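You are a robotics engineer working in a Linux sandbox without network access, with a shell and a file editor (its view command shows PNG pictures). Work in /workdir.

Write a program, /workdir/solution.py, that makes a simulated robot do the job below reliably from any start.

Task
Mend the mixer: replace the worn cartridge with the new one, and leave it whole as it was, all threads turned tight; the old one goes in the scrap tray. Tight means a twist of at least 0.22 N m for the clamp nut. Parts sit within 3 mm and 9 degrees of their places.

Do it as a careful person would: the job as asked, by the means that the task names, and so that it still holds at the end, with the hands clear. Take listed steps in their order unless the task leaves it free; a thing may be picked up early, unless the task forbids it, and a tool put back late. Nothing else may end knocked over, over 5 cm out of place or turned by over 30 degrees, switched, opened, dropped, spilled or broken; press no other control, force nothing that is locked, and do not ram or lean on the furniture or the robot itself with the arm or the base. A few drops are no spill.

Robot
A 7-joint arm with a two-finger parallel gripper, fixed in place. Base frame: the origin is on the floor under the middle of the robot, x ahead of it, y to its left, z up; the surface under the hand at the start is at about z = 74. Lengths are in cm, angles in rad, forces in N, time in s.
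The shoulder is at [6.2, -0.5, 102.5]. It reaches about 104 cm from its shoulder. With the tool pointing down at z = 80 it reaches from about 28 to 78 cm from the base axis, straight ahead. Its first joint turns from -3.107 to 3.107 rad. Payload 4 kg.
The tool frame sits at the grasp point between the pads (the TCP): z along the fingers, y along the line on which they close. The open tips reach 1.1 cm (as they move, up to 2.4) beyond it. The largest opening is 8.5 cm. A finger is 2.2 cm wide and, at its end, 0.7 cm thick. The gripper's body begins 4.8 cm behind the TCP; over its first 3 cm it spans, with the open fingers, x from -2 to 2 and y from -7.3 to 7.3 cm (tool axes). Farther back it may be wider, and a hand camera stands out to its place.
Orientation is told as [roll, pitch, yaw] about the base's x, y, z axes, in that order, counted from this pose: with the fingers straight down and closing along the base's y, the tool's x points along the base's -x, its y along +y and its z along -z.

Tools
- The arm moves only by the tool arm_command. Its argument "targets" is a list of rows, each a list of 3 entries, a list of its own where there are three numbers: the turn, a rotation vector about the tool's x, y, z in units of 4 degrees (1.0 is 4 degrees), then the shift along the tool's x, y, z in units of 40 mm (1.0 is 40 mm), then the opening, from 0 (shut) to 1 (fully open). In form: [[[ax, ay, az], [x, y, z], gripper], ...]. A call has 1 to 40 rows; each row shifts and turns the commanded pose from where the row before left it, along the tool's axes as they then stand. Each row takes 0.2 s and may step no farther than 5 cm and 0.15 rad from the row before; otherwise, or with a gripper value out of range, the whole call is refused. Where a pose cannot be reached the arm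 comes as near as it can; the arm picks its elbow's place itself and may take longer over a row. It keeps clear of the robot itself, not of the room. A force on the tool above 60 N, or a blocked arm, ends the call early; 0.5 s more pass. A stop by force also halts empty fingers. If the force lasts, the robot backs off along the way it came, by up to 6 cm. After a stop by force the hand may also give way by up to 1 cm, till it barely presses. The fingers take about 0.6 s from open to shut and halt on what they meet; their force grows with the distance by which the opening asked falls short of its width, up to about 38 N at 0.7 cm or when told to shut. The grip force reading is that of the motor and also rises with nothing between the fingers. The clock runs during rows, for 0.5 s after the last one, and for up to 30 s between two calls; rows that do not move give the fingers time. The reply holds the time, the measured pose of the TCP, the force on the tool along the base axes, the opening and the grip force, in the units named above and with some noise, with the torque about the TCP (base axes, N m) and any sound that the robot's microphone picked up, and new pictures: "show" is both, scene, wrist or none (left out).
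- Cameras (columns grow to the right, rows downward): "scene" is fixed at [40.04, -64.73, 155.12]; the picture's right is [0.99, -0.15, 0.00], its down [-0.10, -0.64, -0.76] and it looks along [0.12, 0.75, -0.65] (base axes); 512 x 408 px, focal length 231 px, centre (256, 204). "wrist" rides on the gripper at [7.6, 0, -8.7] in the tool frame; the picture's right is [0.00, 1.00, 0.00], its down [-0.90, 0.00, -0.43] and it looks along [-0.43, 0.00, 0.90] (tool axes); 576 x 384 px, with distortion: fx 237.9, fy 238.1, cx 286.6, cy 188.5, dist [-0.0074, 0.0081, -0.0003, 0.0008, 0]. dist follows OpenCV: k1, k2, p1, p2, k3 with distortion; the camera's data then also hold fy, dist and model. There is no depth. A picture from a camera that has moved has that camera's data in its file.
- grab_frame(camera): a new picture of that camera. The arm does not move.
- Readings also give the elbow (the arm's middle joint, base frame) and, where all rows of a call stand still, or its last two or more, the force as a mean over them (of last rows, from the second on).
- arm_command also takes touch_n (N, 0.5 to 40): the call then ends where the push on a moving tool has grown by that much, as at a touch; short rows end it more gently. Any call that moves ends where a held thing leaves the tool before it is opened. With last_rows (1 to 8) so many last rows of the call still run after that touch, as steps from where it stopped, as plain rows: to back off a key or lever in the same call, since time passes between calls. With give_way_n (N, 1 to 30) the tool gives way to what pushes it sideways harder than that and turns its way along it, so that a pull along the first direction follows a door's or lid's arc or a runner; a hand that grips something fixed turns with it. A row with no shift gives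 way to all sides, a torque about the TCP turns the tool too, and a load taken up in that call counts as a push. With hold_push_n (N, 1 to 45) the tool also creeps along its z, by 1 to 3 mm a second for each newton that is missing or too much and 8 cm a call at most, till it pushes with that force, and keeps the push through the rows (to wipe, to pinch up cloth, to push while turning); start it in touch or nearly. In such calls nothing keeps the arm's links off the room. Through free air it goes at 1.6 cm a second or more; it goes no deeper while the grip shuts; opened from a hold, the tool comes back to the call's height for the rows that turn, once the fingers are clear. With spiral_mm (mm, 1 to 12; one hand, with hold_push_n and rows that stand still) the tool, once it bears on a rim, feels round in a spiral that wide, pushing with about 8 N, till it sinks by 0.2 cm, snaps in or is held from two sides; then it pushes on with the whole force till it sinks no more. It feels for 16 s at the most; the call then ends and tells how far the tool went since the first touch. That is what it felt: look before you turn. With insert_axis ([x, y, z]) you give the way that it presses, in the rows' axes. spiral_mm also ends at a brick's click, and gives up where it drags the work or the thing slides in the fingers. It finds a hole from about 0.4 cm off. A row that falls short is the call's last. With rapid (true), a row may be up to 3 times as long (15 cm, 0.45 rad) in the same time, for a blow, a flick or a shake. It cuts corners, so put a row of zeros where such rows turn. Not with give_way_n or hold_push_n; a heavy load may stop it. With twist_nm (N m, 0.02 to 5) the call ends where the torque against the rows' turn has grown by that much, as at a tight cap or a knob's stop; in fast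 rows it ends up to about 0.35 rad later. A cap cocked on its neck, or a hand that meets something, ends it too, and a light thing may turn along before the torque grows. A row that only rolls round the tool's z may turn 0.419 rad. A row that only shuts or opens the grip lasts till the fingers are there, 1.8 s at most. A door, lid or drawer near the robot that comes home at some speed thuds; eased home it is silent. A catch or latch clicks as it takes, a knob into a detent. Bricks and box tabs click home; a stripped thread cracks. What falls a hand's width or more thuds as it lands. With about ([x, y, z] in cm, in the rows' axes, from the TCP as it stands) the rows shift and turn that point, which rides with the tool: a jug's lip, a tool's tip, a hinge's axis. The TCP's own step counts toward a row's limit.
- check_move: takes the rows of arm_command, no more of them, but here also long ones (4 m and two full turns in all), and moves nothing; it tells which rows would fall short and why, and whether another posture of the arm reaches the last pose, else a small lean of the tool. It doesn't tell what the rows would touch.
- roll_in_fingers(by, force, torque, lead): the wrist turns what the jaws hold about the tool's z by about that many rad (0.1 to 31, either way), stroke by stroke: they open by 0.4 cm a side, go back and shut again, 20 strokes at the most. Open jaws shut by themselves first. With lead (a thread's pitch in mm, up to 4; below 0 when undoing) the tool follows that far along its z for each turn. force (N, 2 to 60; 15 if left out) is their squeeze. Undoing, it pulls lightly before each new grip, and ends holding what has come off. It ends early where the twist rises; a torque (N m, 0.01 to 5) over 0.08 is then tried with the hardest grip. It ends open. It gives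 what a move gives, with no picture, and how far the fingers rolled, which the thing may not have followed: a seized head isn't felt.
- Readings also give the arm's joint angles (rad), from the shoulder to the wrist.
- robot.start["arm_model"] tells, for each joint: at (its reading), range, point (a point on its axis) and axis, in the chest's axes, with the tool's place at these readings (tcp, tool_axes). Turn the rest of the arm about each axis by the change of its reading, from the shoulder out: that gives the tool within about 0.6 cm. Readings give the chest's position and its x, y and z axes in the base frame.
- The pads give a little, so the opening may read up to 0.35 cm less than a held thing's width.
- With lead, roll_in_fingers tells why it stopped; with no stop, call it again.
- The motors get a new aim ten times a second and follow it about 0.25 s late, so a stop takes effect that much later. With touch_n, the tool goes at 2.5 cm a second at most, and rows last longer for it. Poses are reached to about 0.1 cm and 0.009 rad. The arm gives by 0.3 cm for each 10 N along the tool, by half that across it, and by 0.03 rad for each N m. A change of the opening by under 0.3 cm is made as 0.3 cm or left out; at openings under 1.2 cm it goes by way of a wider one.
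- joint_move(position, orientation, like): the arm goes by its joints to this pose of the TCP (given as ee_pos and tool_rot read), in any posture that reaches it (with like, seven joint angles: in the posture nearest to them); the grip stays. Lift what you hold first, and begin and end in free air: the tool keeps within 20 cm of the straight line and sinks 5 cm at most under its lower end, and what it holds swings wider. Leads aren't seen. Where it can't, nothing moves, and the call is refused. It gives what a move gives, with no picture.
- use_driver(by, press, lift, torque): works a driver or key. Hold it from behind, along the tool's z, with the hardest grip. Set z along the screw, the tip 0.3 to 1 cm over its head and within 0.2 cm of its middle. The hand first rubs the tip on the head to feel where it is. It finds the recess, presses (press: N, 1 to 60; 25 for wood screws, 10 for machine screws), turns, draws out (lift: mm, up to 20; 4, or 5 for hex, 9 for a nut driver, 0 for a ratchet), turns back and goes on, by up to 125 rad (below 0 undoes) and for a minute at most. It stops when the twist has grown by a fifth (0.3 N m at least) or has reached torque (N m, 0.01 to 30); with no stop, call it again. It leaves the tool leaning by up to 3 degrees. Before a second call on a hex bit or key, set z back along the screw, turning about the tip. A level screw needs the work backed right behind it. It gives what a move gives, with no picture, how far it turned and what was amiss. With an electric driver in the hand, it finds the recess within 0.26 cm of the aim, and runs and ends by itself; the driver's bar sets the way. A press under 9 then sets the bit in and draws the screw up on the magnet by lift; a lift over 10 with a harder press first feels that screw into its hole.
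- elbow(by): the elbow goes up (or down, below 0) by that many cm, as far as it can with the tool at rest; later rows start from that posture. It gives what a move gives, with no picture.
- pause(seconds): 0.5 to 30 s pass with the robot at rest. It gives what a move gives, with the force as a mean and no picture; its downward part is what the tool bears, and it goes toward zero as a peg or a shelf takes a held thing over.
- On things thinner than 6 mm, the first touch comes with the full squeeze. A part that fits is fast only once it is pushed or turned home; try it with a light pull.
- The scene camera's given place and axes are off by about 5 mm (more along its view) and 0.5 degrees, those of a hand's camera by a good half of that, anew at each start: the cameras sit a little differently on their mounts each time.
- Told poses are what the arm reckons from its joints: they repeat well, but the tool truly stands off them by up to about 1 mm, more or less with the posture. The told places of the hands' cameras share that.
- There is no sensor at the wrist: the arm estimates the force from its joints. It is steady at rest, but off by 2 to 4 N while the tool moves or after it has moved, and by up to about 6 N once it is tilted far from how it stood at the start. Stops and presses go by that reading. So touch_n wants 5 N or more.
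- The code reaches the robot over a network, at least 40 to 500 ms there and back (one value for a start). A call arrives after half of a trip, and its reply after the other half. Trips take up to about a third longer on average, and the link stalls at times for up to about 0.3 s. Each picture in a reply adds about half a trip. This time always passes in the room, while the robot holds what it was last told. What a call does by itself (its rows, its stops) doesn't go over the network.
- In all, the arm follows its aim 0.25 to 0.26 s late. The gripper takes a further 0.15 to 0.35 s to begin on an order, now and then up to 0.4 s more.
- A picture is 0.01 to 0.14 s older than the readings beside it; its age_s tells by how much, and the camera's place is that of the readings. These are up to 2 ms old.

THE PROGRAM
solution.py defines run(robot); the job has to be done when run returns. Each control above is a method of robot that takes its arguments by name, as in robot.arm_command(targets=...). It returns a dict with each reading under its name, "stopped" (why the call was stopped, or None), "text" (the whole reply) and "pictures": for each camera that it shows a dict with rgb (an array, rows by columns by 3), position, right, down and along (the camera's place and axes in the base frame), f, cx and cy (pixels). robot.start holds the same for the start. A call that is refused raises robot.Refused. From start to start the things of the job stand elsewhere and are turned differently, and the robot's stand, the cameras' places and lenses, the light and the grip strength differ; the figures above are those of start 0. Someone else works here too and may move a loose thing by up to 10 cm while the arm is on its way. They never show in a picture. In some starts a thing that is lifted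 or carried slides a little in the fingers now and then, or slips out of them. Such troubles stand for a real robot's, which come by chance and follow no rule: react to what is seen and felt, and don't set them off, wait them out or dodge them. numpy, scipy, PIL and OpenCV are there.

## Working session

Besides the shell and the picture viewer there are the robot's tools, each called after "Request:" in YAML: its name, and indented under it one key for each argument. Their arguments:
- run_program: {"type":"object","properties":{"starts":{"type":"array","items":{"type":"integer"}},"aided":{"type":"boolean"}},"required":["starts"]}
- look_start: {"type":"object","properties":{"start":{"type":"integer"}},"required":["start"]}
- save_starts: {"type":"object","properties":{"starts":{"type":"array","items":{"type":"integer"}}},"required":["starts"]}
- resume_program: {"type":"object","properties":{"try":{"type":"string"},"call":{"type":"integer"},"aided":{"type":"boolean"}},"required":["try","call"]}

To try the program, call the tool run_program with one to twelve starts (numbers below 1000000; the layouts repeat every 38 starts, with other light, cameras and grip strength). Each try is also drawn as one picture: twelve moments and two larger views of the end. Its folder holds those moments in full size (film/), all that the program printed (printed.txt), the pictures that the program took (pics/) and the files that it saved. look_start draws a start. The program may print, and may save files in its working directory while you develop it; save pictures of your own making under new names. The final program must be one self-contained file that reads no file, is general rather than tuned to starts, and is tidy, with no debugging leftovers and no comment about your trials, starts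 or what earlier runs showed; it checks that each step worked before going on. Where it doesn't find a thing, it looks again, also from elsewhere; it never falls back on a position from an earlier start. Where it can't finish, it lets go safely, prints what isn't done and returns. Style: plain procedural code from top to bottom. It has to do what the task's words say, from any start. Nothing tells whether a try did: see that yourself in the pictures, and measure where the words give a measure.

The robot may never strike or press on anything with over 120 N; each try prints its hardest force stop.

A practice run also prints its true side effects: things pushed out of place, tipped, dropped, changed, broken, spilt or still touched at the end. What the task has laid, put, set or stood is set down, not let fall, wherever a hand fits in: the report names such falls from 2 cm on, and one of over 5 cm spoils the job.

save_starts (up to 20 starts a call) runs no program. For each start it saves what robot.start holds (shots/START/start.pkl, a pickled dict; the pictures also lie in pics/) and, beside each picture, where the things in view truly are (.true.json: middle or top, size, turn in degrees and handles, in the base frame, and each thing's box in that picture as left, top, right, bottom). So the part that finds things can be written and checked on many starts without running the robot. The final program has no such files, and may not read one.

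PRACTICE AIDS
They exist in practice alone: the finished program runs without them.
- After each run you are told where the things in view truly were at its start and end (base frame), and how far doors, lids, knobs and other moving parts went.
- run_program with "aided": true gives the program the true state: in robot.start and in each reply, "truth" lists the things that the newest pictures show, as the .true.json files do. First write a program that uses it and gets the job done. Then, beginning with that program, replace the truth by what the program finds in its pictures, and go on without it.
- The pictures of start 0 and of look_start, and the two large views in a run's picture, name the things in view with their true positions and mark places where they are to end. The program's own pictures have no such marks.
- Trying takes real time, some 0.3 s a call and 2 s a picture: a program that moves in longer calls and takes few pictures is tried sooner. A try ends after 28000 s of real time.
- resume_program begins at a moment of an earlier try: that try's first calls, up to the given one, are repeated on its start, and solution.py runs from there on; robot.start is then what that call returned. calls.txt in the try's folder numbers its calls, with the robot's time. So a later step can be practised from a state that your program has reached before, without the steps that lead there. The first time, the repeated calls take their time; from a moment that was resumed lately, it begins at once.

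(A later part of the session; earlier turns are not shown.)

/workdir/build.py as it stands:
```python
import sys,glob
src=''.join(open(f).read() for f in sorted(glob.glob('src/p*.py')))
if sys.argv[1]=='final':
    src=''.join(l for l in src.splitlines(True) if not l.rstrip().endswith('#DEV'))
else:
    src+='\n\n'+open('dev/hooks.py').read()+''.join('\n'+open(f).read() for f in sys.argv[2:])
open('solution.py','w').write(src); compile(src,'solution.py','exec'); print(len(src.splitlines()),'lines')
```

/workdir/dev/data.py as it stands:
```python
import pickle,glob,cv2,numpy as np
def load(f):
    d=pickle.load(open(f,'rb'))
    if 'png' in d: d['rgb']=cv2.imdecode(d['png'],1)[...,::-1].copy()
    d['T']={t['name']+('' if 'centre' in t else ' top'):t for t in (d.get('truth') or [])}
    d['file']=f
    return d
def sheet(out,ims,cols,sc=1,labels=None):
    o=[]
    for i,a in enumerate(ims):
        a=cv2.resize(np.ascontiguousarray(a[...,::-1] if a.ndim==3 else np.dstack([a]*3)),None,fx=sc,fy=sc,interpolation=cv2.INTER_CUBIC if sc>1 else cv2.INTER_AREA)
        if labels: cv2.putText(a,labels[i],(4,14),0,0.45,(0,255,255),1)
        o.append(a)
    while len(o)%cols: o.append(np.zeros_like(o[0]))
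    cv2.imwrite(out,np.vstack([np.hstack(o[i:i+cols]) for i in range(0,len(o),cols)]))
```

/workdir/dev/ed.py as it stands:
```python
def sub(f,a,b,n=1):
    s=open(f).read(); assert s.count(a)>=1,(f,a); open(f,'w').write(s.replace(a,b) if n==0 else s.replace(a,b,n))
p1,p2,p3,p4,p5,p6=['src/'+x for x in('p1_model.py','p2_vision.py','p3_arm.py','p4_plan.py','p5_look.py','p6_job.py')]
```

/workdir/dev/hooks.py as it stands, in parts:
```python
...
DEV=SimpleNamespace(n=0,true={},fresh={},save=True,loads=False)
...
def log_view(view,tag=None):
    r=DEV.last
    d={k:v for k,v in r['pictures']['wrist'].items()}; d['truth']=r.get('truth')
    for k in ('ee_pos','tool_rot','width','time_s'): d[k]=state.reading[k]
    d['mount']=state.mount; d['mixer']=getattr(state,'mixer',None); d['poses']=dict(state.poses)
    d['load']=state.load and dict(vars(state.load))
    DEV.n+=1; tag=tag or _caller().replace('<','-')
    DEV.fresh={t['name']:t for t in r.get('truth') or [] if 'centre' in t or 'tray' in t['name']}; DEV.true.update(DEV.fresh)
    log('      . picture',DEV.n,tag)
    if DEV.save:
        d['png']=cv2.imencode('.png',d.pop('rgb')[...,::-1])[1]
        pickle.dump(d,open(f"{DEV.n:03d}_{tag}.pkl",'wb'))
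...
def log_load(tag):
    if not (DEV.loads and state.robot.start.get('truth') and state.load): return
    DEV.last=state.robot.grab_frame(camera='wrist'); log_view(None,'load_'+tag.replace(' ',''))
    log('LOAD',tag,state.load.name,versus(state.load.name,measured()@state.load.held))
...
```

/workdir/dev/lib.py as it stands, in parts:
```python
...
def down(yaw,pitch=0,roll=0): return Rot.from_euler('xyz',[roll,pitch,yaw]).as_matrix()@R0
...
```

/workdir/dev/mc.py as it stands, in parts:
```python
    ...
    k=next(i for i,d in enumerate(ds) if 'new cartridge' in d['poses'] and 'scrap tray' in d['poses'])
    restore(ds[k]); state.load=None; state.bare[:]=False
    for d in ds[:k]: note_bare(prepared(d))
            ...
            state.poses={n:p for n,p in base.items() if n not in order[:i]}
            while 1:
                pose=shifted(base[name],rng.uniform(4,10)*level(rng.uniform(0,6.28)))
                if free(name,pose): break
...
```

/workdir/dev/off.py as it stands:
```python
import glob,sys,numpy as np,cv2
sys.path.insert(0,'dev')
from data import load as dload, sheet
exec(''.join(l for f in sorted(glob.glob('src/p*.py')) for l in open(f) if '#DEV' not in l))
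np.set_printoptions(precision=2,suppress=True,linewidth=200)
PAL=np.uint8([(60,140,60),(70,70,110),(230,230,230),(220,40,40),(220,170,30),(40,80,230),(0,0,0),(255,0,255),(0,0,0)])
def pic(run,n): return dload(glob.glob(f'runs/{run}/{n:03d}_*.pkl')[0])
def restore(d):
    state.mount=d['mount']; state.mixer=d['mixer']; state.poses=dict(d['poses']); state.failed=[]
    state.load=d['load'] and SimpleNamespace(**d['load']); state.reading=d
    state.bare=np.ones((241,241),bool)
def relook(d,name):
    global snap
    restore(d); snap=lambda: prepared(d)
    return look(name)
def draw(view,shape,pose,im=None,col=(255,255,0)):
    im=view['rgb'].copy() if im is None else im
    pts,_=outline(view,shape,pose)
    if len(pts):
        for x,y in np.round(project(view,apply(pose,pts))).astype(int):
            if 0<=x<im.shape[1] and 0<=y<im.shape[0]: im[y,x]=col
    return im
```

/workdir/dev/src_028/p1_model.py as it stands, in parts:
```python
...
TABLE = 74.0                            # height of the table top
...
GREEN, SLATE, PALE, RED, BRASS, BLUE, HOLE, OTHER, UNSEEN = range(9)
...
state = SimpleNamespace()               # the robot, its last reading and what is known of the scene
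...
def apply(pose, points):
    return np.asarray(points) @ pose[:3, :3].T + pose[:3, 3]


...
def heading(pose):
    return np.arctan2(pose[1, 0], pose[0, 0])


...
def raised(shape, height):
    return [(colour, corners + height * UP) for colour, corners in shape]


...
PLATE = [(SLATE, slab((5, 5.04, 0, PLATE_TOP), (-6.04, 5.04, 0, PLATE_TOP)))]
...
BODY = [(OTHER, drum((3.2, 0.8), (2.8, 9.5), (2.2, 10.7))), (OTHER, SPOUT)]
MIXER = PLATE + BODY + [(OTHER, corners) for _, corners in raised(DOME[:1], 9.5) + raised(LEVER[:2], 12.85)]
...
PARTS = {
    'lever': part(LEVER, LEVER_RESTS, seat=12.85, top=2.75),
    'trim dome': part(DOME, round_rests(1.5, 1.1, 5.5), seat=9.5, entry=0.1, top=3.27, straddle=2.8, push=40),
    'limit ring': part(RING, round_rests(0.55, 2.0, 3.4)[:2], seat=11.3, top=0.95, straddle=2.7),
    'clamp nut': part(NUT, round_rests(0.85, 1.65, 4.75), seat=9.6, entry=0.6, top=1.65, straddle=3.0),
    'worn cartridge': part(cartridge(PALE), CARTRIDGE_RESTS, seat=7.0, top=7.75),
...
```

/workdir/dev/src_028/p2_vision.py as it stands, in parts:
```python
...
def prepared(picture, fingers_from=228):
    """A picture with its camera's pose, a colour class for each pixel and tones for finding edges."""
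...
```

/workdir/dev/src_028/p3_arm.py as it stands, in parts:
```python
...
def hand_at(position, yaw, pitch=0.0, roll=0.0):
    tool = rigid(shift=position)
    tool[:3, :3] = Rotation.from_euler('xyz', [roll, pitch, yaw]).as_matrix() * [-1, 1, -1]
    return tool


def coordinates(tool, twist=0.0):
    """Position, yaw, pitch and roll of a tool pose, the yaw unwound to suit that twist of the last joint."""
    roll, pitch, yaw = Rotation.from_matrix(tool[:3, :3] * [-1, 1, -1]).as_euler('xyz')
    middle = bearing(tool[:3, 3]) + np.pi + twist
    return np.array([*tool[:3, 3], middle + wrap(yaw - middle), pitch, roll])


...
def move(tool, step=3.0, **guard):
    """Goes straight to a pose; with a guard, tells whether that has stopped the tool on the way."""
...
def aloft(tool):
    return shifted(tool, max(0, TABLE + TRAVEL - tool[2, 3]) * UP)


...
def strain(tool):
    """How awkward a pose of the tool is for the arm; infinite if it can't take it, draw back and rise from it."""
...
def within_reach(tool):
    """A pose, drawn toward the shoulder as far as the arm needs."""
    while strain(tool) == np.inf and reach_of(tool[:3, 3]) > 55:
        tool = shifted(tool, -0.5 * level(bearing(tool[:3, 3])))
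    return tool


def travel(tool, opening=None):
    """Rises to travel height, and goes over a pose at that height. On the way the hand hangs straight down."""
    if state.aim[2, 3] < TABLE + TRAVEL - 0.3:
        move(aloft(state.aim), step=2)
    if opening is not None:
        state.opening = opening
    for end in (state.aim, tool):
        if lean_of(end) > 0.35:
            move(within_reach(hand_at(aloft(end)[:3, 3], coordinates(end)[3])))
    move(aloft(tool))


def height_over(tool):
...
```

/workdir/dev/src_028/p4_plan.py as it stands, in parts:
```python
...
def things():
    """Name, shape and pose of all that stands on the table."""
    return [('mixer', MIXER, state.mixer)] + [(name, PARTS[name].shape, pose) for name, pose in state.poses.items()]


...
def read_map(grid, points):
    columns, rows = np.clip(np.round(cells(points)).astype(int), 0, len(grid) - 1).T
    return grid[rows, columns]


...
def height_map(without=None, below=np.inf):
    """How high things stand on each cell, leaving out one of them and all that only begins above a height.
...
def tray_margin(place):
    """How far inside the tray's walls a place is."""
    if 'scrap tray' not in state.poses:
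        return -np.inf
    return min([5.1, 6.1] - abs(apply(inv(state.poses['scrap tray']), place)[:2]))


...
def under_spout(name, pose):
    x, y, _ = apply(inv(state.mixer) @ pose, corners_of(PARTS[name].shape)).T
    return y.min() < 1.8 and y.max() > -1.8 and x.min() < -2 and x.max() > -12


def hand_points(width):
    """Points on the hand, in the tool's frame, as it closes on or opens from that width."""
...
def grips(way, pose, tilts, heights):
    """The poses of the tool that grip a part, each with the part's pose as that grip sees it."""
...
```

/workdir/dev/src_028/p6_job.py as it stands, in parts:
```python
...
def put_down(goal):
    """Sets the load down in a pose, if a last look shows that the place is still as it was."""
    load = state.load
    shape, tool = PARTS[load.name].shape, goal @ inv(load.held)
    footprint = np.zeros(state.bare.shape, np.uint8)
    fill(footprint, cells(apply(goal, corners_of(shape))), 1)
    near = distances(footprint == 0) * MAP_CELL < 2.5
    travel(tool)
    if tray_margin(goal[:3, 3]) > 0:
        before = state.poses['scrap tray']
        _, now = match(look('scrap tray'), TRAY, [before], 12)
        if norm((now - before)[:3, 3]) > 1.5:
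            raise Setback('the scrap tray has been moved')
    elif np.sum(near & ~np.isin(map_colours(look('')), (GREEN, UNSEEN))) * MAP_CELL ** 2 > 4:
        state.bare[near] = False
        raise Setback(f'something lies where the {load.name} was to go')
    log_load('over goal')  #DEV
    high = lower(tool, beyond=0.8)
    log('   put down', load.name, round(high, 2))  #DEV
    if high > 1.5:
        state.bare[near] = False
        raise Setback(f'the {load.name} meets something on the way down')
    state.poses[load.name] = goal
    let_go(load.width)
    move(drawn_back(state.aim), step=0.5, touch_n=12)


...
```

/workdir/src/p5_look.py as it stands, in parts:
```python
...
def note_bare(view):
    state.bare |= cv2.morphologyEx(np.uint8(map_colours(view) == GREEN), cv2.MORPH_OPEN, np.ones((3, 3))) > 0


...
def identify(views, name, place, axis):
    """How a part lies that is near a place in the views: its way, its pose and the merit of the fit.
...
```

Request:
run_program:
  starts: [26,4,7,9,10,11,13,14,15,17,20,24]
  aided: true

```text
start 26: the program ran to its end; ended at 599 s after 229 calls; force stops 0; side effects: none; picture: runs/028_start26/film.png
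truly, at the start (base frame, cm): new cartridge middle [63.1, 4.8, 77.9], turned -141.0 degrees; mixer lever middle [69.7, 9.0, 88.6], turned -90.0 degrees; trim dome middle [72.5, 9.0, 85.2], turned -90.0 degrees; scrap tray top [73.4, -15.8, 74.4], turned 143.0 degrees
truly, at the end (base frame, cm): new cartridge middle [63.1, 4.8, 77.9], turned -141.0 degrees; limit ring middle [48.4, 12.0, 74.5], turned -90.0 degrees; mixer lever middle [61.6, 23.4, 75.8], turned -88.0 degrees; clamp nut middle [45.5, 23.9, 74.9], turned -90.0 degrees; trim dome middle [57.6, -6.0, 75.7], turned -90.0 degrees; worn cartridge middle [73.6, -15.8, 78.3], turned -90.0 degrees; scrap tray top [73.4, -15.8, 74.4], turned 143.0 degrees; scrap tray middle [73.4, -15.8, 75.5], turned 143.0 degrees
Setback: the lever has slipped.
Setback: the worn cartridge has not come off.
Setback: the scrap tray has been moved.
Setback: the hand cannot get at the new cartridge.
Setback: the hand cannot get at the new cartridge.
Setback: the hand cannot get at the new cartridge.
Setback: the hand cannot get at the new cartridge.
Setback: the hand cannot get at the new cartridge.
Setback: the hand cannot get at the new cartridge.
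Setback: the hand cannot get at the new cartridge.
Setback: the hand cannot get at the new cartridge.
Setback: the hand cannot get at the new cartridge.
Setback: the hand cannot get at the new cartridge.
Not done: fit the new cartridge, tighten the clamp nut, fit the limit ring, fit the trim dome, fit the lever.

start 4: the program ran to its end; ended at 759 s after 251 calls; force stops 0; side effects: none; picture: runs/028_start4/film.png
truly, at the start (base frame, cm): new cartridge middle [54.3, -20.7, 77.9], turned 83.0 degrees; mixer lever middle [59.7, 4.0, 88.6], turned -90.0 degrees; trim dome middle [62.5, 4.0, 85.2], turned -90.0 degrees; scrap tray top [69.4, -12.3, 74.4], turned 177.0 degrees
truly, at the end (base frame, cm): mixer lever middle [59.8, 4.1, 88.6], turned -90.0 degrees; trim dome middle [62.5, 4.0, 85.2], turned -96.0 degrees; worn cartridge middle [69.7, -12.5, 78.3], turned -90.0 degrees; scrap tray top [69.4, -12.3, 74.4], turned 177.0 degrees; scrap tray middle [69.4, -12.3, 75.5], turned 177.0 degrees
The mixer is mended.

start 7: the program ran to its end; ended at 1063 s after 332 calls; force stops 0; side effects: none; picture: runs/028_start7/film.png
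truly, at the start (base frame, cm): new cartridge middle [59.0, -4.3, 77.9], turned -112.0 degrees; mixer lever middle [69.7, 4.0, 88.6], turned -90.0 degrees; trim dome middle [72.5, 4.0, 85.2], turned -90.0 degrees; scrap tray top [70.5, -26.0, 74.4], turned -90.0 degrees
truly, at the end (base frame, cm): mixer lever middle [69.8, 4.0, 88.6], turned -90.0 degrees; trim dome middle [72.5, 4.0, 85.2], turned -90.0 degrees; worn cartridge middle [70.6, -26.2, 78.3], turned -120.0 degrees; scrap tray top [70.5, -26.0, 74.4], turned -90.0 degrees
Setback: the new cartridge has slipped.
The mixer is mended.

start 9: the program ran to its end; ended at 738 s after 251 calls; force stops 0; side effects: none; picture: runs/028_start9/film.png
truly, at the start (base frame, cm): new cartridge middle [67.9, -10.4, 77.9], turned 145.0 degrees; mixer lever middle [59.7, 4.0, 88.6], turned -90.0 degrees; trim dome middle [62.5, 4.0, 85.2], turned -90.0 degrees; scrap tray top [60.5, -26.0, 74.4], turned -90.0 degrees
truly, at the end (base frame, cm): mixer lever middle [59.8, 4.0, 88.6], turned -90.0 degrees; trim dome middle [62.5, 4.0, 85.2], turned -91.0 degrees; worn cartridge middle [60.5, -26.1, 78.3], turned -120.0 degrees; scrap tray top [60.5, -26.0, 74.4], turned -90.0 degrees; scrap tray middle [60.5, -26.0, 75.5], turned -90.0 degrees
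The mixer is mended.

start 10: the program ran to its end; ended at 882 s after 288 calls; force stops 0; side effects: none; picture: runs/028_start10/film.png
truly, at the start (base frame, cm): new cartridge middle [73.4, 13.8, 77.9], turned 169.0 degrees; mixer lever middle [69.7, 4.0, 88.6], turned -90.0 degrees; trim dome middle [72.5, 4.0, 85.2], turned -90.0 degrees; scrap tray top [61.6, -15.8, 74.4], turned 9.0 degrees; scrap tray middle [61.6, -15.8, 75.5], turned 9.0 degrees
truly, at the end (base frame, cm): mixer lever middle [69.8, 4.0, 88.6], turned -90.0 degrees; trim dome middle [72.5, 4.0, 85.2], turned -90.0 degrees; worn cartridge middle [61.5, -15.9, 78.3], turned -120.0 degrees; scrap tray top [61.6, -15.8, 74.4], turned 9.0 degrees; scrap tray middle [61.6, -15.8, 75.5], turned 9.0 degrees
Setback: the new cartridge has slipped.
The mixer is mended.

start 11: the program ran to its end; ended at 760 s after 254 calls; force stops 0; side effects: none; picture: runs/028_start11/film.png
truly, at the start (base frame, cm): new cartridge middle [46.0, 1.2, 77.9], turned -50.0 degrees; mixer lever middle [59.7, 14.0, 88.6], turned -90.0 degrees; trim dome middle [62.5, 14.0, 85.2], turned -90.0 degrees; scrap tray top [69.4, 2.8, 74.4], turned 111.0 degrees
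truly, at the end (base frame, cm): mixer lever middle [59.8, 14.1, 88.6], turned -90.0 degrees; trim dome middle [62.5, 14.0, 85.2], turned -89.0 degrees; worn cartridge middle [69.4, 2.8, 78.3], turned -90.0 degrees; scrap tray top [69.4, 2.8, 74.4], turned 111.0 degrees; scrap tray middle [69.4, 2.8, 75.5], turned 111.0 degrees
The mixer is mended.

start 13: the program ran to its end; ended at 844 s after 270 calls; force stops 0; side effects: none; picture: runs/028_start13/film.png
truly, at the start (base frame, cm): new cartridge middle [53.4, -7.4, 77.9], turned -58.0 degrees; mixer lever middle [59.7, -1.0, 88.6], turned -90.0 degrees; trim dome middle [62.5, -1.0, 85.2], turned -90.0 degrees; scrap tray top [64.9, -20.3, 74.4], turned 128.0 degrees
truly, at the end (base frame, cm): mixer lever middle [59.8, -1.0, 88.6], turned -90.0 degrees; trim dome middle [62.5, -1.0, 85.2], turned -97.0 degrees; worn cartridge middle [65.1, -20.4, 78.3], turned -120.0 degrees; scrap tray top [64.9, -20.3, 74.4], turned 128.0 degrees; scrap tray middle [64.9, -20.3, 75.5], turned 128.0 degrees
The mixer is mended.

start 14: the program ran to its end; ended at 771 s after 268 calls; force stops 0; side effects: none; picture: runs/028_start14/film.png
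truly, at the start (base frame, cm): new cartridge middle [65.9, -7.9, 77.9], turned -32.0 degrees; mixer lever middle [59.7, 4.0, 88.6], turned -90.0 degrees; trim dome middle [62.5, 4.0, 85.2], turned -90.0 degrees; scrap tray top [60.5, -26.0, 74.4], turned -90.0 degrees
truly, at the end (base frame, cm): mixer lever middle [59.8, 4.0, 88.6], turned -90.0 degrees; trim dome middle [62.5, 4.0, 85.2], turned -91.0 degrees; worn cartridge middle [60.6, -26.1, 78.3], turned -120.0 degrees; scrap tray top [60.5, -26.0, 74.4], turned -90.0 degrees; scrap tray middle [60.5, -26.0, 75.5], turned -90.0 degrees
Setback: the fingers have missed the clamp nut.
The mixer is mended.

start 15: the program ran to its end; ended at 740 s after 251 calls; force stops 0; side effects: none; picture: runs/028_start15/film.png
truly, at the start (base frame, cm): new cartridge middle [70.8, -18.7, 77.9], turned 84.0 degrees; mixer lever middle [64.7, 4.0, 88.6], turned -90.0 degrees; trim dome middle [67.5, 4.0, 85.2], turned -90.0 degrees; scrap tray top [55.8, -11.1, 74.4], turned 37.0 degrees; scrap tray middle [55.8, -11.1, 75.5], turned 37.0 degrees
truly, at the end (base frame, cm): mixer lever middle [64.8, 4.1, 88.6], turned -90.0 degrees; trim dome middle [67.5, 4.0, 85.2], turned -90.0 degrees; worn cartridge middle [55.9, -11.0, 78.3], turned -90.0 degrees; scrap tray top [55.8, -11.1, 74.4], turned 37.0 degrees; scrap tray middle [55.8, -11.1, 75.5], turned 37.0 degrees
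The mixer is mended.

start 17: the program ran to its end; ended at 738 s after 251 calls; force stops 0; side effects: none; picture: runs/028_start17/film.png
truly, at the start (base frame, cm): new cartridge middle [68.6, -16.2, 77.9], turned -70.0 degrees; mixer lever middle [64.7, 4.0, 88.6], turned -90.0 degrees; trim dome middle [67.5, 4.0, 85.2], turned -90.0 degrees; scrap tray top [65.5, -26.0, 74.4], turned -90.0 degrees
truly, at the end (base frame, cm): mixer lever middle [64.8, 4.0, 88.6], turned -90.0 degrees; trim dome middle [67.5, 4.0, 85.2], turned -90.0 degrees; worn cartridge middle [65.6, -26.0, 78.3], turned -120.0 degrees; scrap tray top [65.5, -26.0, 74.4], turned -90.0 degrees
The mixer is mended.

start 20: the program ran to its end; ended at 864 s after 269 calls; force stops 0; side effects: none; picture: runs/028_start20/film.png
truly, at the start (base frame, cm): new cartridge middle [9.0, -48.7, 77.9], turned -100.0 degrees; mixer lever middle [19.0, -54.7, 88.6], turned 180.0 degrees; trim dome middle [19.0, -57.5, 85.2], turned 180.0 degrees; scrap tray top [4.0, -63.0, 74.4], turned 57.0 degrees
truly, at the end (base frame, cm): mixer lever middle [19.0, -54.8, 88.6], turned -180.0 degrees; trim dome middle [19.0, -57.5, 85.2], turned -179.0 degrees; worn cartridge middle [4.1, -63.2, 78.3], turned 180.0 degrees; scrap tray top [4.0, -63.0, 74.4], turned 57.0 degrees; scrap tray middle [4.0, -63.0, 75.5], turned 57.0 degrees
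Setback: the fingers have missed the limit ring.
The mixer is mended.

start 24: the program ran to its end; ended at 779 s after 252 calls; force stops 0; side effects: none; picture: runs/028_start24/film.png
truly, at the start (base frame, cm): new cartridge middle [61.4, -17.2, 77.9], turned -131.0 degrees; mixer lever middle [64.7, -1.0, 88.6], turned -90.0 degrees; trim dome middle [67.5, -1.0, 85.2], turned -90.0 degrees; scrap tray top [65.5, -31.0, 74.4], turned -90.0 degrees
truly, at the end (base frame, cm): mixer lever middle [64.8, -0.9, 88.6], turned -90.0 degrees; trim dome middle [67.5, -1.0, 85.2], turned -91.0 degrees; worn cartridge middle [65.4, -31.1, 78.3], turned -120.0 degrees; scrap tray top [65.5, -31.0, 74.4], turned -90.0 degrees
The mixer is mended.
```

```bash
cd /workdir && grep -B7 -A32 -m1 "has not come off" runs/028_start26/log.txt | cut -c1-190; cat > /tmp/t26.py <<'EOF'
exec(open('dev/off.py').read())
fs=sorted(glob.glob('runs/028_start26/*.pkl')); ds=[dload(f) for f in fs]
restore(ds[-1]); state.bare[:]=False
for d in ds: note_bare(prepared(d))
views=[relook(ds[-2],'new cartridge'),relook(ds[-1],'new cartridge')]
state.bare[:]=False
for d in ds: note_bare(prepared(d))
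name='new cartridge'
s=identify(views,name,np.array([63.1,4.8,74]),np.zeros(2)); print(s.merit,s.way.up,apply(inv(state.mixer),s.pose[:3,3]),np.degrees(heading(s.pose)),under_spout(name,s.pose))
state.poses[name]=s.pose
hand,H=hand_points(1),height_map(name)
for tool,_ in grips(s.way,s.pose,np.radians([0,12,-12,24,-24,35,-35,45,-45,55,-55]),H):
    P=apply(tool,hand); c=P[:,2]-TABLE-read_map(H,P)
    print(coordinates(tool)[2:5],'strain %.2f clear %.2f'%(strain(tool),c.min()),hand[c.argmin()],apply(inv(state.mixer),P[c.argmin()]))
im=np.uint8(np.clip(H*15,0,255))[80:160,70:150]; cv2.imwrite('/tmp/h.png',np.hstack([cv2.cvtColor(cv2.resize(im[::-1],None,fx=6,fy=6,interpolation=0),8),cv2.resize(views[1]['rgb'][...,::-1],(720,480))]))
EOF
python /tmp/t26.py | sort -u | head -50
```

```text
   way [0. 0. 1.] 0.63 0.97 [ 73.41 -15.84]
SIGHT scrap tray merit 0.62 up [0. 0. 1.] [ 73.41 -15.84] err [ 0.01 -0.04  0.  ] yaw err -91.1 true tilt 0
      . travel<take_off t 383.3 p [72.5, 8.98, 93.48] [0.005, 0.0, 3.142] F [0.2, 0.7, -3.5] w 3.4 j [ 0.2  1.   0.2  0.6 -0.2  1.6 -0.1]  
      . lower<grasp t 387.8 p [72.5, 8.98, 88.95] [-0.007, 0.0, 3.138] F [0.7, 0.7, -0.4] w 3.4 j [ 0.2  1.   0.2  0.7 -0.2  1.4 -0.1]  
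      . grasp<take_off t 389.5 p [72.5, 8.99, 88.94] [-0.005, 0.0, 3.138] F [0.7, 0.8, -0.5] w 1.0 j [ 0.2  1.   0.2  0.7 -0.2  1.4 -0.1]  
      . take_off<lay_out t 394.5 p [72.49, 9.01, 89.21] [0.005, -0.026, 3.14] F [0.1, 0.4, -6.8] w 1.0 j [ 0.2  1.1  0.2  0.6 -0.2  1.5 -0.1] stopped in row 19: the arm was blocked; the comm
      . let_go<take_off t 396.0 p [72.4, 9.04, 89.19] [0.005, -0.026, 3.14] F [1.2, -0.9, -0.7] w 3.37 j [ 0.2  1.1  0.2  0.6 -0.2  1.5 -0.1]  ['stops so far: 1']
SETBACK the worn cartridge has not come off
      . travel<look_from t 397.4 p [72.43, 8.89, 93.47] [0.005, -0.026, 3.138] F [0.7, -0.9, -1.8] w 3.37 j [ 0.2  1.   0.2  0.5 -0.2  1.6 -0.1]  ['stops so far: 1']
      . travel<look_from t 399.7 p [65.95, -14.17, 93.54] [-0.003, -0.005, 2.914] F [-0.3, 1.0, -2.8] w 8.51 j [-0.1  0.8  0.3  1.  -0.2  1.4  0.1]  ['stops so far: 1']
      . picture 40 look_from-inspect
      . travel<look_from t 403.0 p [72.47, -15.64, 93.59] [0.0, 0.0, 1.403] F [-0.2, 0.3, -1.0] w 8.51 j [-0.1  1.1  0.5  0.5 -0.4  1.7 -1.4]  ['stops so far: 1']
      . picture 41 look_from-inspect
   way [0. 0. 1.] 0.8 0.97 [ 73.29 -15.79]
SIGHT scrap tray merit 0.79 up [0. 0. 1.] [ 73.29 -15.79] err [-0.11  0.01  0.  ] yaw err -90.5 true tilt 0
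      . travel<feel_top t 407.1 p [72.42, 8.96, 93.49] [0.003, -0.002, -3.138] F [-0.3, -0.5, -2.7] w 0.0 j [ 0.2  1.   0.3  0.6 -0.2  1.6 -0.1]  ['stops so far: 1']
      . feel_top<lay_out t 408.6 p [72.43, 8.96, 93.56] [0.0, -0.002, -3.142] F [0.0, -0.7, -2.8] w 0.0 j [ 0.2  1.   0.3  0.6 -0.2  1.6 -0.1]  ['stops so far: 1']
      . lower<feel_top t 411.6 p [72.45, 9.0, 91.46] [0.0, -0.002, -3.142] F [-0.8, 1.5, -2.2] w 0.0 j [ 0.2  1.   0.3  0.6 -0.2  1.5 -0. ] stopped in row 11: the force on the tool changed b
   felt top worn cartridge 0 0.31
      . feel_top<lay_out t 413.0 p [72.44, 8.99, 93.45] [0.0, 0.0, 3.141] F [2.3, 0.3, -3.6] w 0.0 j [ 0.2  1.   0.3  0.6 -0.2  1.6 -0.1]  ['stops so far: 1']
      . travel<take_off t 414.4 p [71.8, 8.98, 93.46] [0.0, 0.0, 3.141] F [2.1, -1.0, -2.2] w 3.4 j [ 0.2  1.   0.3  0.6 -0.2  1.5 -0. ]  ['stops so far: 1']
      . travel<take_off t 416.4 p [71.75, 8.97, 93.57] [0.0, 0.6, 3.136] F [0.7, 2.5, -0.1] w 3.4 j [ 0.5  0.6  0.6  1.6 -0.6  0.4  0.3]  ['stops so far: 1']
      . lower<grasp t 420.5 p [71.76, 9.02, 89.35] [0.0, 0.6, 3.136] F [1.3, 1.4, 0.6] w 3.4 j [ 0.5  0.7  0.5  1.7 -0.6  0.3  0.3]  ['stops so far: 1']
      . grasp<take_off t 422.2 p [71.74, 9.02, 89.32] [0.0, 0.6, 3.136] F [1.4, 1.4, 0.5] w 1.0 j [ 0.5  0.7  0.5  1.7 -0.6  0.3  0.3]  ['stops so far: 1']
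      . take_off<lay_out t 426.3 p [71.8, 9.03, 93.68] [0.0, 0.6, 3.136] F [2.3, 2.2, -2.2] w 1.0 j [ 0.5  0.6  0.6  1.6 -0.6  0.4  0.3]  ['stops so far: 1']
      . travel<put_down t 428.3 p [71.83, 8.99, 93.66] [0.0, 0.004, 3.133] F [0.7, 0.0, -2.5] w 1.0 j [ 0.2  1.   0.3  0.6 -0.2  1.5 -0. ]  ['stops so far: 1']
      . travel<put_down t 430.8 p [72.15, -16.02, 93.4] [-0.003, 0.004, -2.623] F [-0.5, 2.6, -3.0] w 1.0 j [-0.2  1.1  0.2  0.5 -0.2  1.6  0.8]  ['stops so far: 1']
      . travel<put_down t 432.7 p [72.66, -16.16, 93.42] [0.004, 0.595, -2.614] F [0.0, 1.6, -0.8] w 1.0 j [-0.5  0.8 -0.1  1.3 -0.5  0.8  1.3]  ['stops so far: 1']
      . picture 42 put_down-park
SETBACK the scrap tray has been moved
      . travel<put_down t 434.8 p [72.16, -16.08, 93.42] [-0.003, 0.0, -2.622] F [-0.2, 1.5, -2.8] w 1.0 j [-0.2  1.1  0.2  0.5 -0.2  1.6  0.8]  ['stops so far: 1']
      . travel<put_down t 439.5 p [56.66, 36.02, 93.44] [0.0, 0.002, -3.14] F [2.0, 1.3, -2.0] w 1.0 j [ 0.7  0.8  0.3  0.9 -0.2  1.4 -0.5]  ['stops so far: 1']
      . travel<put_down t 441.4 p [56.69, 35.97, 93.47] [-0.004, 0.6, 3.136] F [0.8, 1.5, -2.2] w 1.0 j [ 1.2  0.6  0.6  1.6  0.1  0.5 -0.9]  ['stops so far: 1']
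      . picture 43 put_down-park
      . lower<put_down t 445.4 p [56.74, 35.97, 86.02] [-0.004, 0.6, 3.136] F [2.3, 0.6, 0.0] w 1.0 j [ 1.2  0.8  0.6  1.7  0.1  0.3 -0.9]  ['stops so far: 1']
      . lower<put_down t 449.7 p [56.66, 35.94, 82.4] [-0.003, 0.598, 3.138] F [1.8, 2.0, 0.2] w 1.0 j [ 1.2  0.8  0.6  1.7  0.1  0.3 -0.9] stopped in row 18: the force on the tool changed b
   put down worn cartridge 0.36
      . let_go<put_down t 451.3 p [56.66, 35.94, 82.41] [-0.002, 0.598, 3.138] F [2.1, 2.1, -0.1] w 3.4 j [ 1.2  0.8  0.6  1.7  0.1  0.3 -0.9]  ['stops so far: 1']
      . put_down<park t 453.8 p [54.44, 35.98, 85.65] [-0.002, 0.598, 3.138] F [2.5, 3.4, -0.3] w 3.4 j [ 1.3  0.8  0.6  1.8  0.1  0.3 -0.9]  ['stops so far: 1']
      . travel<look_from t 455.3 p [54.39, 36.0, 93.46] [-0.003, 0.598, 3.138] F [0.3, 3.3, -0.4] w 3.4 j [ 1.3  0.6  0.7  1.7  0.1  0.5 -0.9]  ['stops so far: 1']
0.8310717913312553 [0. 0. 1.] [-9.47 -4.07  0.  ] -50.93783751699252 False
[81.3   0.68  0.96] strain inf clear -8.38 [-1.4  1.7 -3. ] [-7.19 -0.02  7.87]
[81.3   2.25  0.96] strain 2.61 clear -7.31 [ 1.1 -3.2 -1.3] [-7.93 -0.89  8.94]
[81.3   3.82 -0.96] strain inf clear -10.17 [ 7.6  2.5 -7.6] [1.14 1.35 5.43]
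[81.3   5.39 -0.96] strain 2.08 clear -7.31 [-1.1  3.2 -1.3] [-7.93 -0.89  8.94]
[81.47  2.25  0.79] strain 2.03 clear -7.86 [ 0.  -3.2 -1.3] [-8.15 -0.63  8.39]
[81.47  5.39 -0.79] strain 1.77 clear -7.86 [ 0.   3.2 -1.3] [-8.15 -0.63  8.39]
[81.61  2.25  0.61] strain 1.45 clear -7.57 [ 0.  -3.2 -1.3] [-7.93 -0.9   8.68]
[81.61  5.39 -0.61] strain 1.53 clear -7.57 [ 0.   3.2 -1.3] [-7.93 -0.9   8.68]
```

View /tmp/h.png

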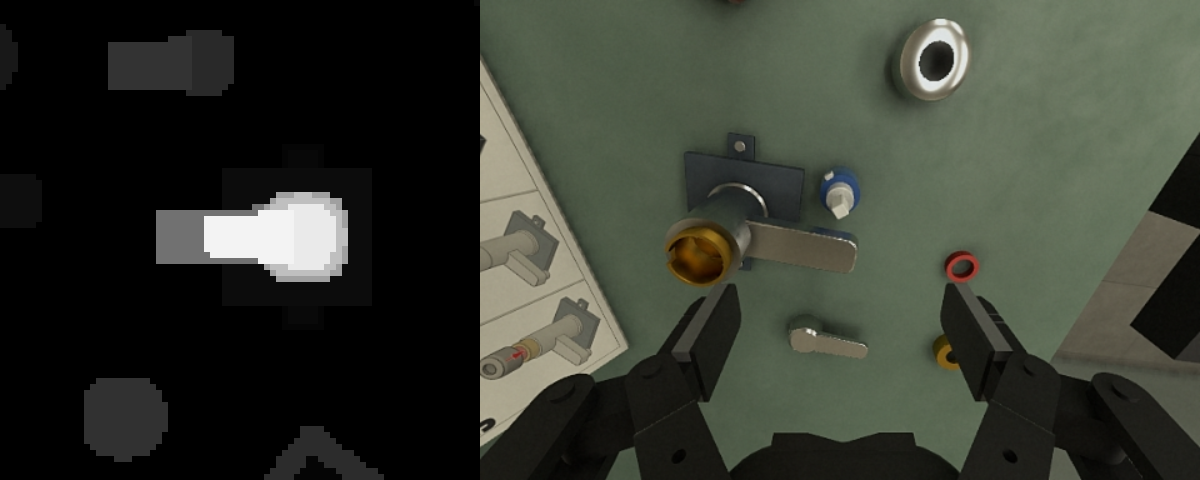

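```bash
cd /workdir && python - <<'EOF'
exec(open('dev/ed.py').read())
sub(p4,'''    return [('mixer', MIXER, state.mixer)] + [(name, PARTS[name].shape, pose) for name, pose in state.poses.items()]''',
'''    stack = [(OTHER, corners) for name, high in state.mounted.items()
             for _, corners in raised(PARTS[name].shape, PARTS[name].seat + high)]
    loose = [(name, PARTS[name].shape, pose) for name, pose in state.poses.items()]
    return [('mixer', PLATE + BODY + stack, state.mixer)] + loose''')
sub(p3,'''def travel(tool, opening=None):''','''def upright(tool):
    """A pose at travel height over this one, with the hand hanging straight down."""
    return within_reach(hand_at(aloft(tool)[:3, 3], coordinates(tool)[3]))


def travel(tool, opening=None):''')
sub(p3,"move(within_reach(hand_at(aloft(end)[:3, 3], coordinates(end)[3])))","move(upright(end))")
sub(p6,'''    travel(tool)
    if tray_margin(goal''','''    travel(upright(tool))
    if tray_margin(goal''')
sub(p6,'''    log_load('over goal')  #DEV
''','''    move(aloft(tool))
    log_load('over goal')  #DEV
''')
sub('dev/hooks.py',"d['poses']=dict(state.poses)","d['poses']=dict(state.poses); d['mounted']=dict(state.mounted)")
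sub('dev/off.py',"state.failed=[]","state.failed=[]; state.mounted=d.get('mounted',{})")
sub('dev/mc.py',"            while 1:\n","            state.mounted=dict.fromkeys(order[:i],0)\n            while 1:\n")
sub('dev/mc.py',"state.load=None; state.bare","state.mounted=dict.fromkeys(['lever','trim dome'],0); state.load=None; state.bare")
EOF
python /tmp/t26.py | awk '$0~/clear [0-9]/ && $0!~/inf/' | head; python dev/mc.py 20 025_start4,028_start26,025_start34,025_start36,028_start20,025_start28,028_start7,025_start25,028_start10,025_start8,025_start22 | grep -v "^02"
```

```text
[81.61  5.39 -0.61] strain 1.53 clear 0.45 [ 1.1  1.7 -1.3] [-9.66 -1.15  8.05]
[81.47  5.39 -0.79] strain 1.77 clear 0.01 [ 1.1  1.7 -1.3] [-9.8  -0.97  7.61]
[81.61  2.25  0.61] strain 1.45 clear 0.45 [-1.1 -1.7 -1.3] [-9.66 -1.15  8.05]
[81.47  2.25  0.79] strain 2.03 clear 0.01 [-1.1 -1.7 -1.3] [-9.8  -0.97  7.61]
[81.61  2.25  0.61] strain 1.45 clear 0.45 [-1.1 -1.7 -1.3] [-9.66 -1.15  8.05]
[81.47  2.25  0.79] strain 2.03 clear 0.01 [-1.1 -1.7 -1.3] [-9.8  -0.97  7.61]
[81.61  5.39 -0.61] strain 1.53 clear 0.45 [ 1.1  1.7 -1.3] [-9.66 -1.15  8.05]
[81.47  5.39 -0.79] strain 1.77 clear 0.01 [ 1.1  3.2 -1.3] [-8.64 -0.02  7.61]
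    X new cartridge [-13.5  -2. ] 53 True
Counter({'ok': 985, 's': 93, 'p': 12, 'd': 3, 'ps': 2, 'pp': 2, 'n': 1, 'ppp': 1, 'X': 1})
```

```bash
cd /workdir && ls && wc -l src/*.py && python build.py dev && wc -l solution.py && python -c "import ast;ast.parse(open('solution.py').read())" && cat dev/hooks.py
```

```text
build.py
dev
pics
runs
shots
solution.py
src
start0
  186 src/p1_model.py
  189 src/p2_vision.py
  163 src/p3_arm.py
  188 src/p4_plan.py
  167 src/p5_look.py
  267 src/p6_job.py
 1160 total
1218 lines
1218 solution.py
# ---- development hooks
import pickle
np.set_printoptions(precision=2,suppress=True,linewidth=200)
DEV=SimpleNamespace(n=0,true={},fresh={},save=True,loads=False)
TN={'lever':'mixer lever'}
def log(*a):
    with open('log.txt','a') as f: print(*a,file=f)
def _caller():
    import sys
    f=sys._getframe(2); names=[]
    while f and len(names)<3:
        if f.f_code.co_name not in('note','command','move','log_reply','snap','stay','<listcomp>','look'): names.append(f.f_code.co_name)
        f=f.f_back
    return '<'.join(names[:2])
def log_reply(r):
    extra=[l[:110] for l in r['text'].split('\n') if not l.startswith(('joints allow','stopped','mean f')) and l.split(':')[0] not in ('time_s','ee_pos','tool_rot','wrist_force','wrist_torque','width','grasp_force','joint angles','elbow','chest position','chest axes')]
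    log('      .',_caller(),'t',r['time_s'],'p',r['ee_pos'],r['tool_rot'],'F',r['wrist_force'],'w',r['width'],'j',np.round(r['joint angles'],1),(r['stopped'] or '')[:70],extra or '')
    for t in r.get('truth') or []:
        if 'centre' in t or 'tray' in t['name']: DEV.true[t['name']]=t
def _grab(robot):
    if hasattr(DEV,'grab'): return
    DEV.grab=robot.grab_frame
def log_view(view,tag=None):
    r=DEV.last
    d={k:v for k,v in r['pictures']['wrist'].items()}; d['truth']=r.get('truth')
    for k in ('ee_pos','tool_rot','width','time_s'): d[k]=state.reading[k]
    d['mount']=state.mount; d['mixer']=getattr(state,'mixer',None); d['poses']=dict(state.poses); d['mounted']=dict(state.mounted)
    d['load']=state.load and dict(vars(state.load))
    DEV.n+=1; tag=tag or _caller().replace('<','-')
    DEV.fresh={t['name']:t for t in r.get('truth') or [] if 'centre' in t or 'tray' in t['name']}; DEV.true.update(DEV.fresh)
    log('      . picture',DEV.n,tag)
    if DEV.save:
        d['png']=cv2.imencode('.png',d.pop('rgb')[...,::-1])[1]
        pickle.dump(d,open(f"{DEV.n:03d}_{tag}.pkl",'wb'))
def versus(name,pose):
    t=DEV.fresh.get(TN.get(name,name))
    if not t: return ''
    c=corners_of(PARTS[name].shape); mid=apply(pose,(c.min(0)+c.max(0))/2)
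    return f"err {mid-(t.get('centre') or t['top'])} yaw err {np.degrees(wrap(heading(pose)-np.radians(t['yaw']+90))):.1f} true tilt {t.get('tilt')}"
def log_sight(name,s):
    log('SIGHT',name,'merit %.2f'%s.merit,'up',s.way.up,s.pose[:2,3],versus(name,s.pose))
def log_mixer(share):
    t=DEV.true.get('worn cartridge') or DEV.true.get('trim dome'); e=''
    if t:
        a=np.radians(t['yaw']+90); e=state.mixer[:2,3]-(np.array(t['centre'])-('worn' in t['name'])*0.15*level(a))[:2],round(np.degrees(wrap(heading(state.mixer)-a)),1)
    log('MIXER share %.2f'%share,state.mixer[:2,3],'err',e,'mount',np.degrees(turn_of(state.mount)),state.mount[:3,3])
def log_load(tag):
    if not (DEV.loads and state.robot.start.get('truth') and state.load): return
    DEV.last=state.robot.grab_frame(camera='wrist'); log_view(None,'load_'+tag.replace(' ',''))
    log('LOAD',tag,state.load.name,versus(state.load.name,measured()@state.load.held))
def log_plan(name,tool,pose,goal):
    log('PLAN',name,coordinates(tool),'->',coordinates(goal@inv(pose)@tool))
def snap():
    DEV.last=state.robot.grab_frame(camera='wrist')
    view=prepared(DEV.last['pictures']['wrist']); log_view(view)
    return view
```

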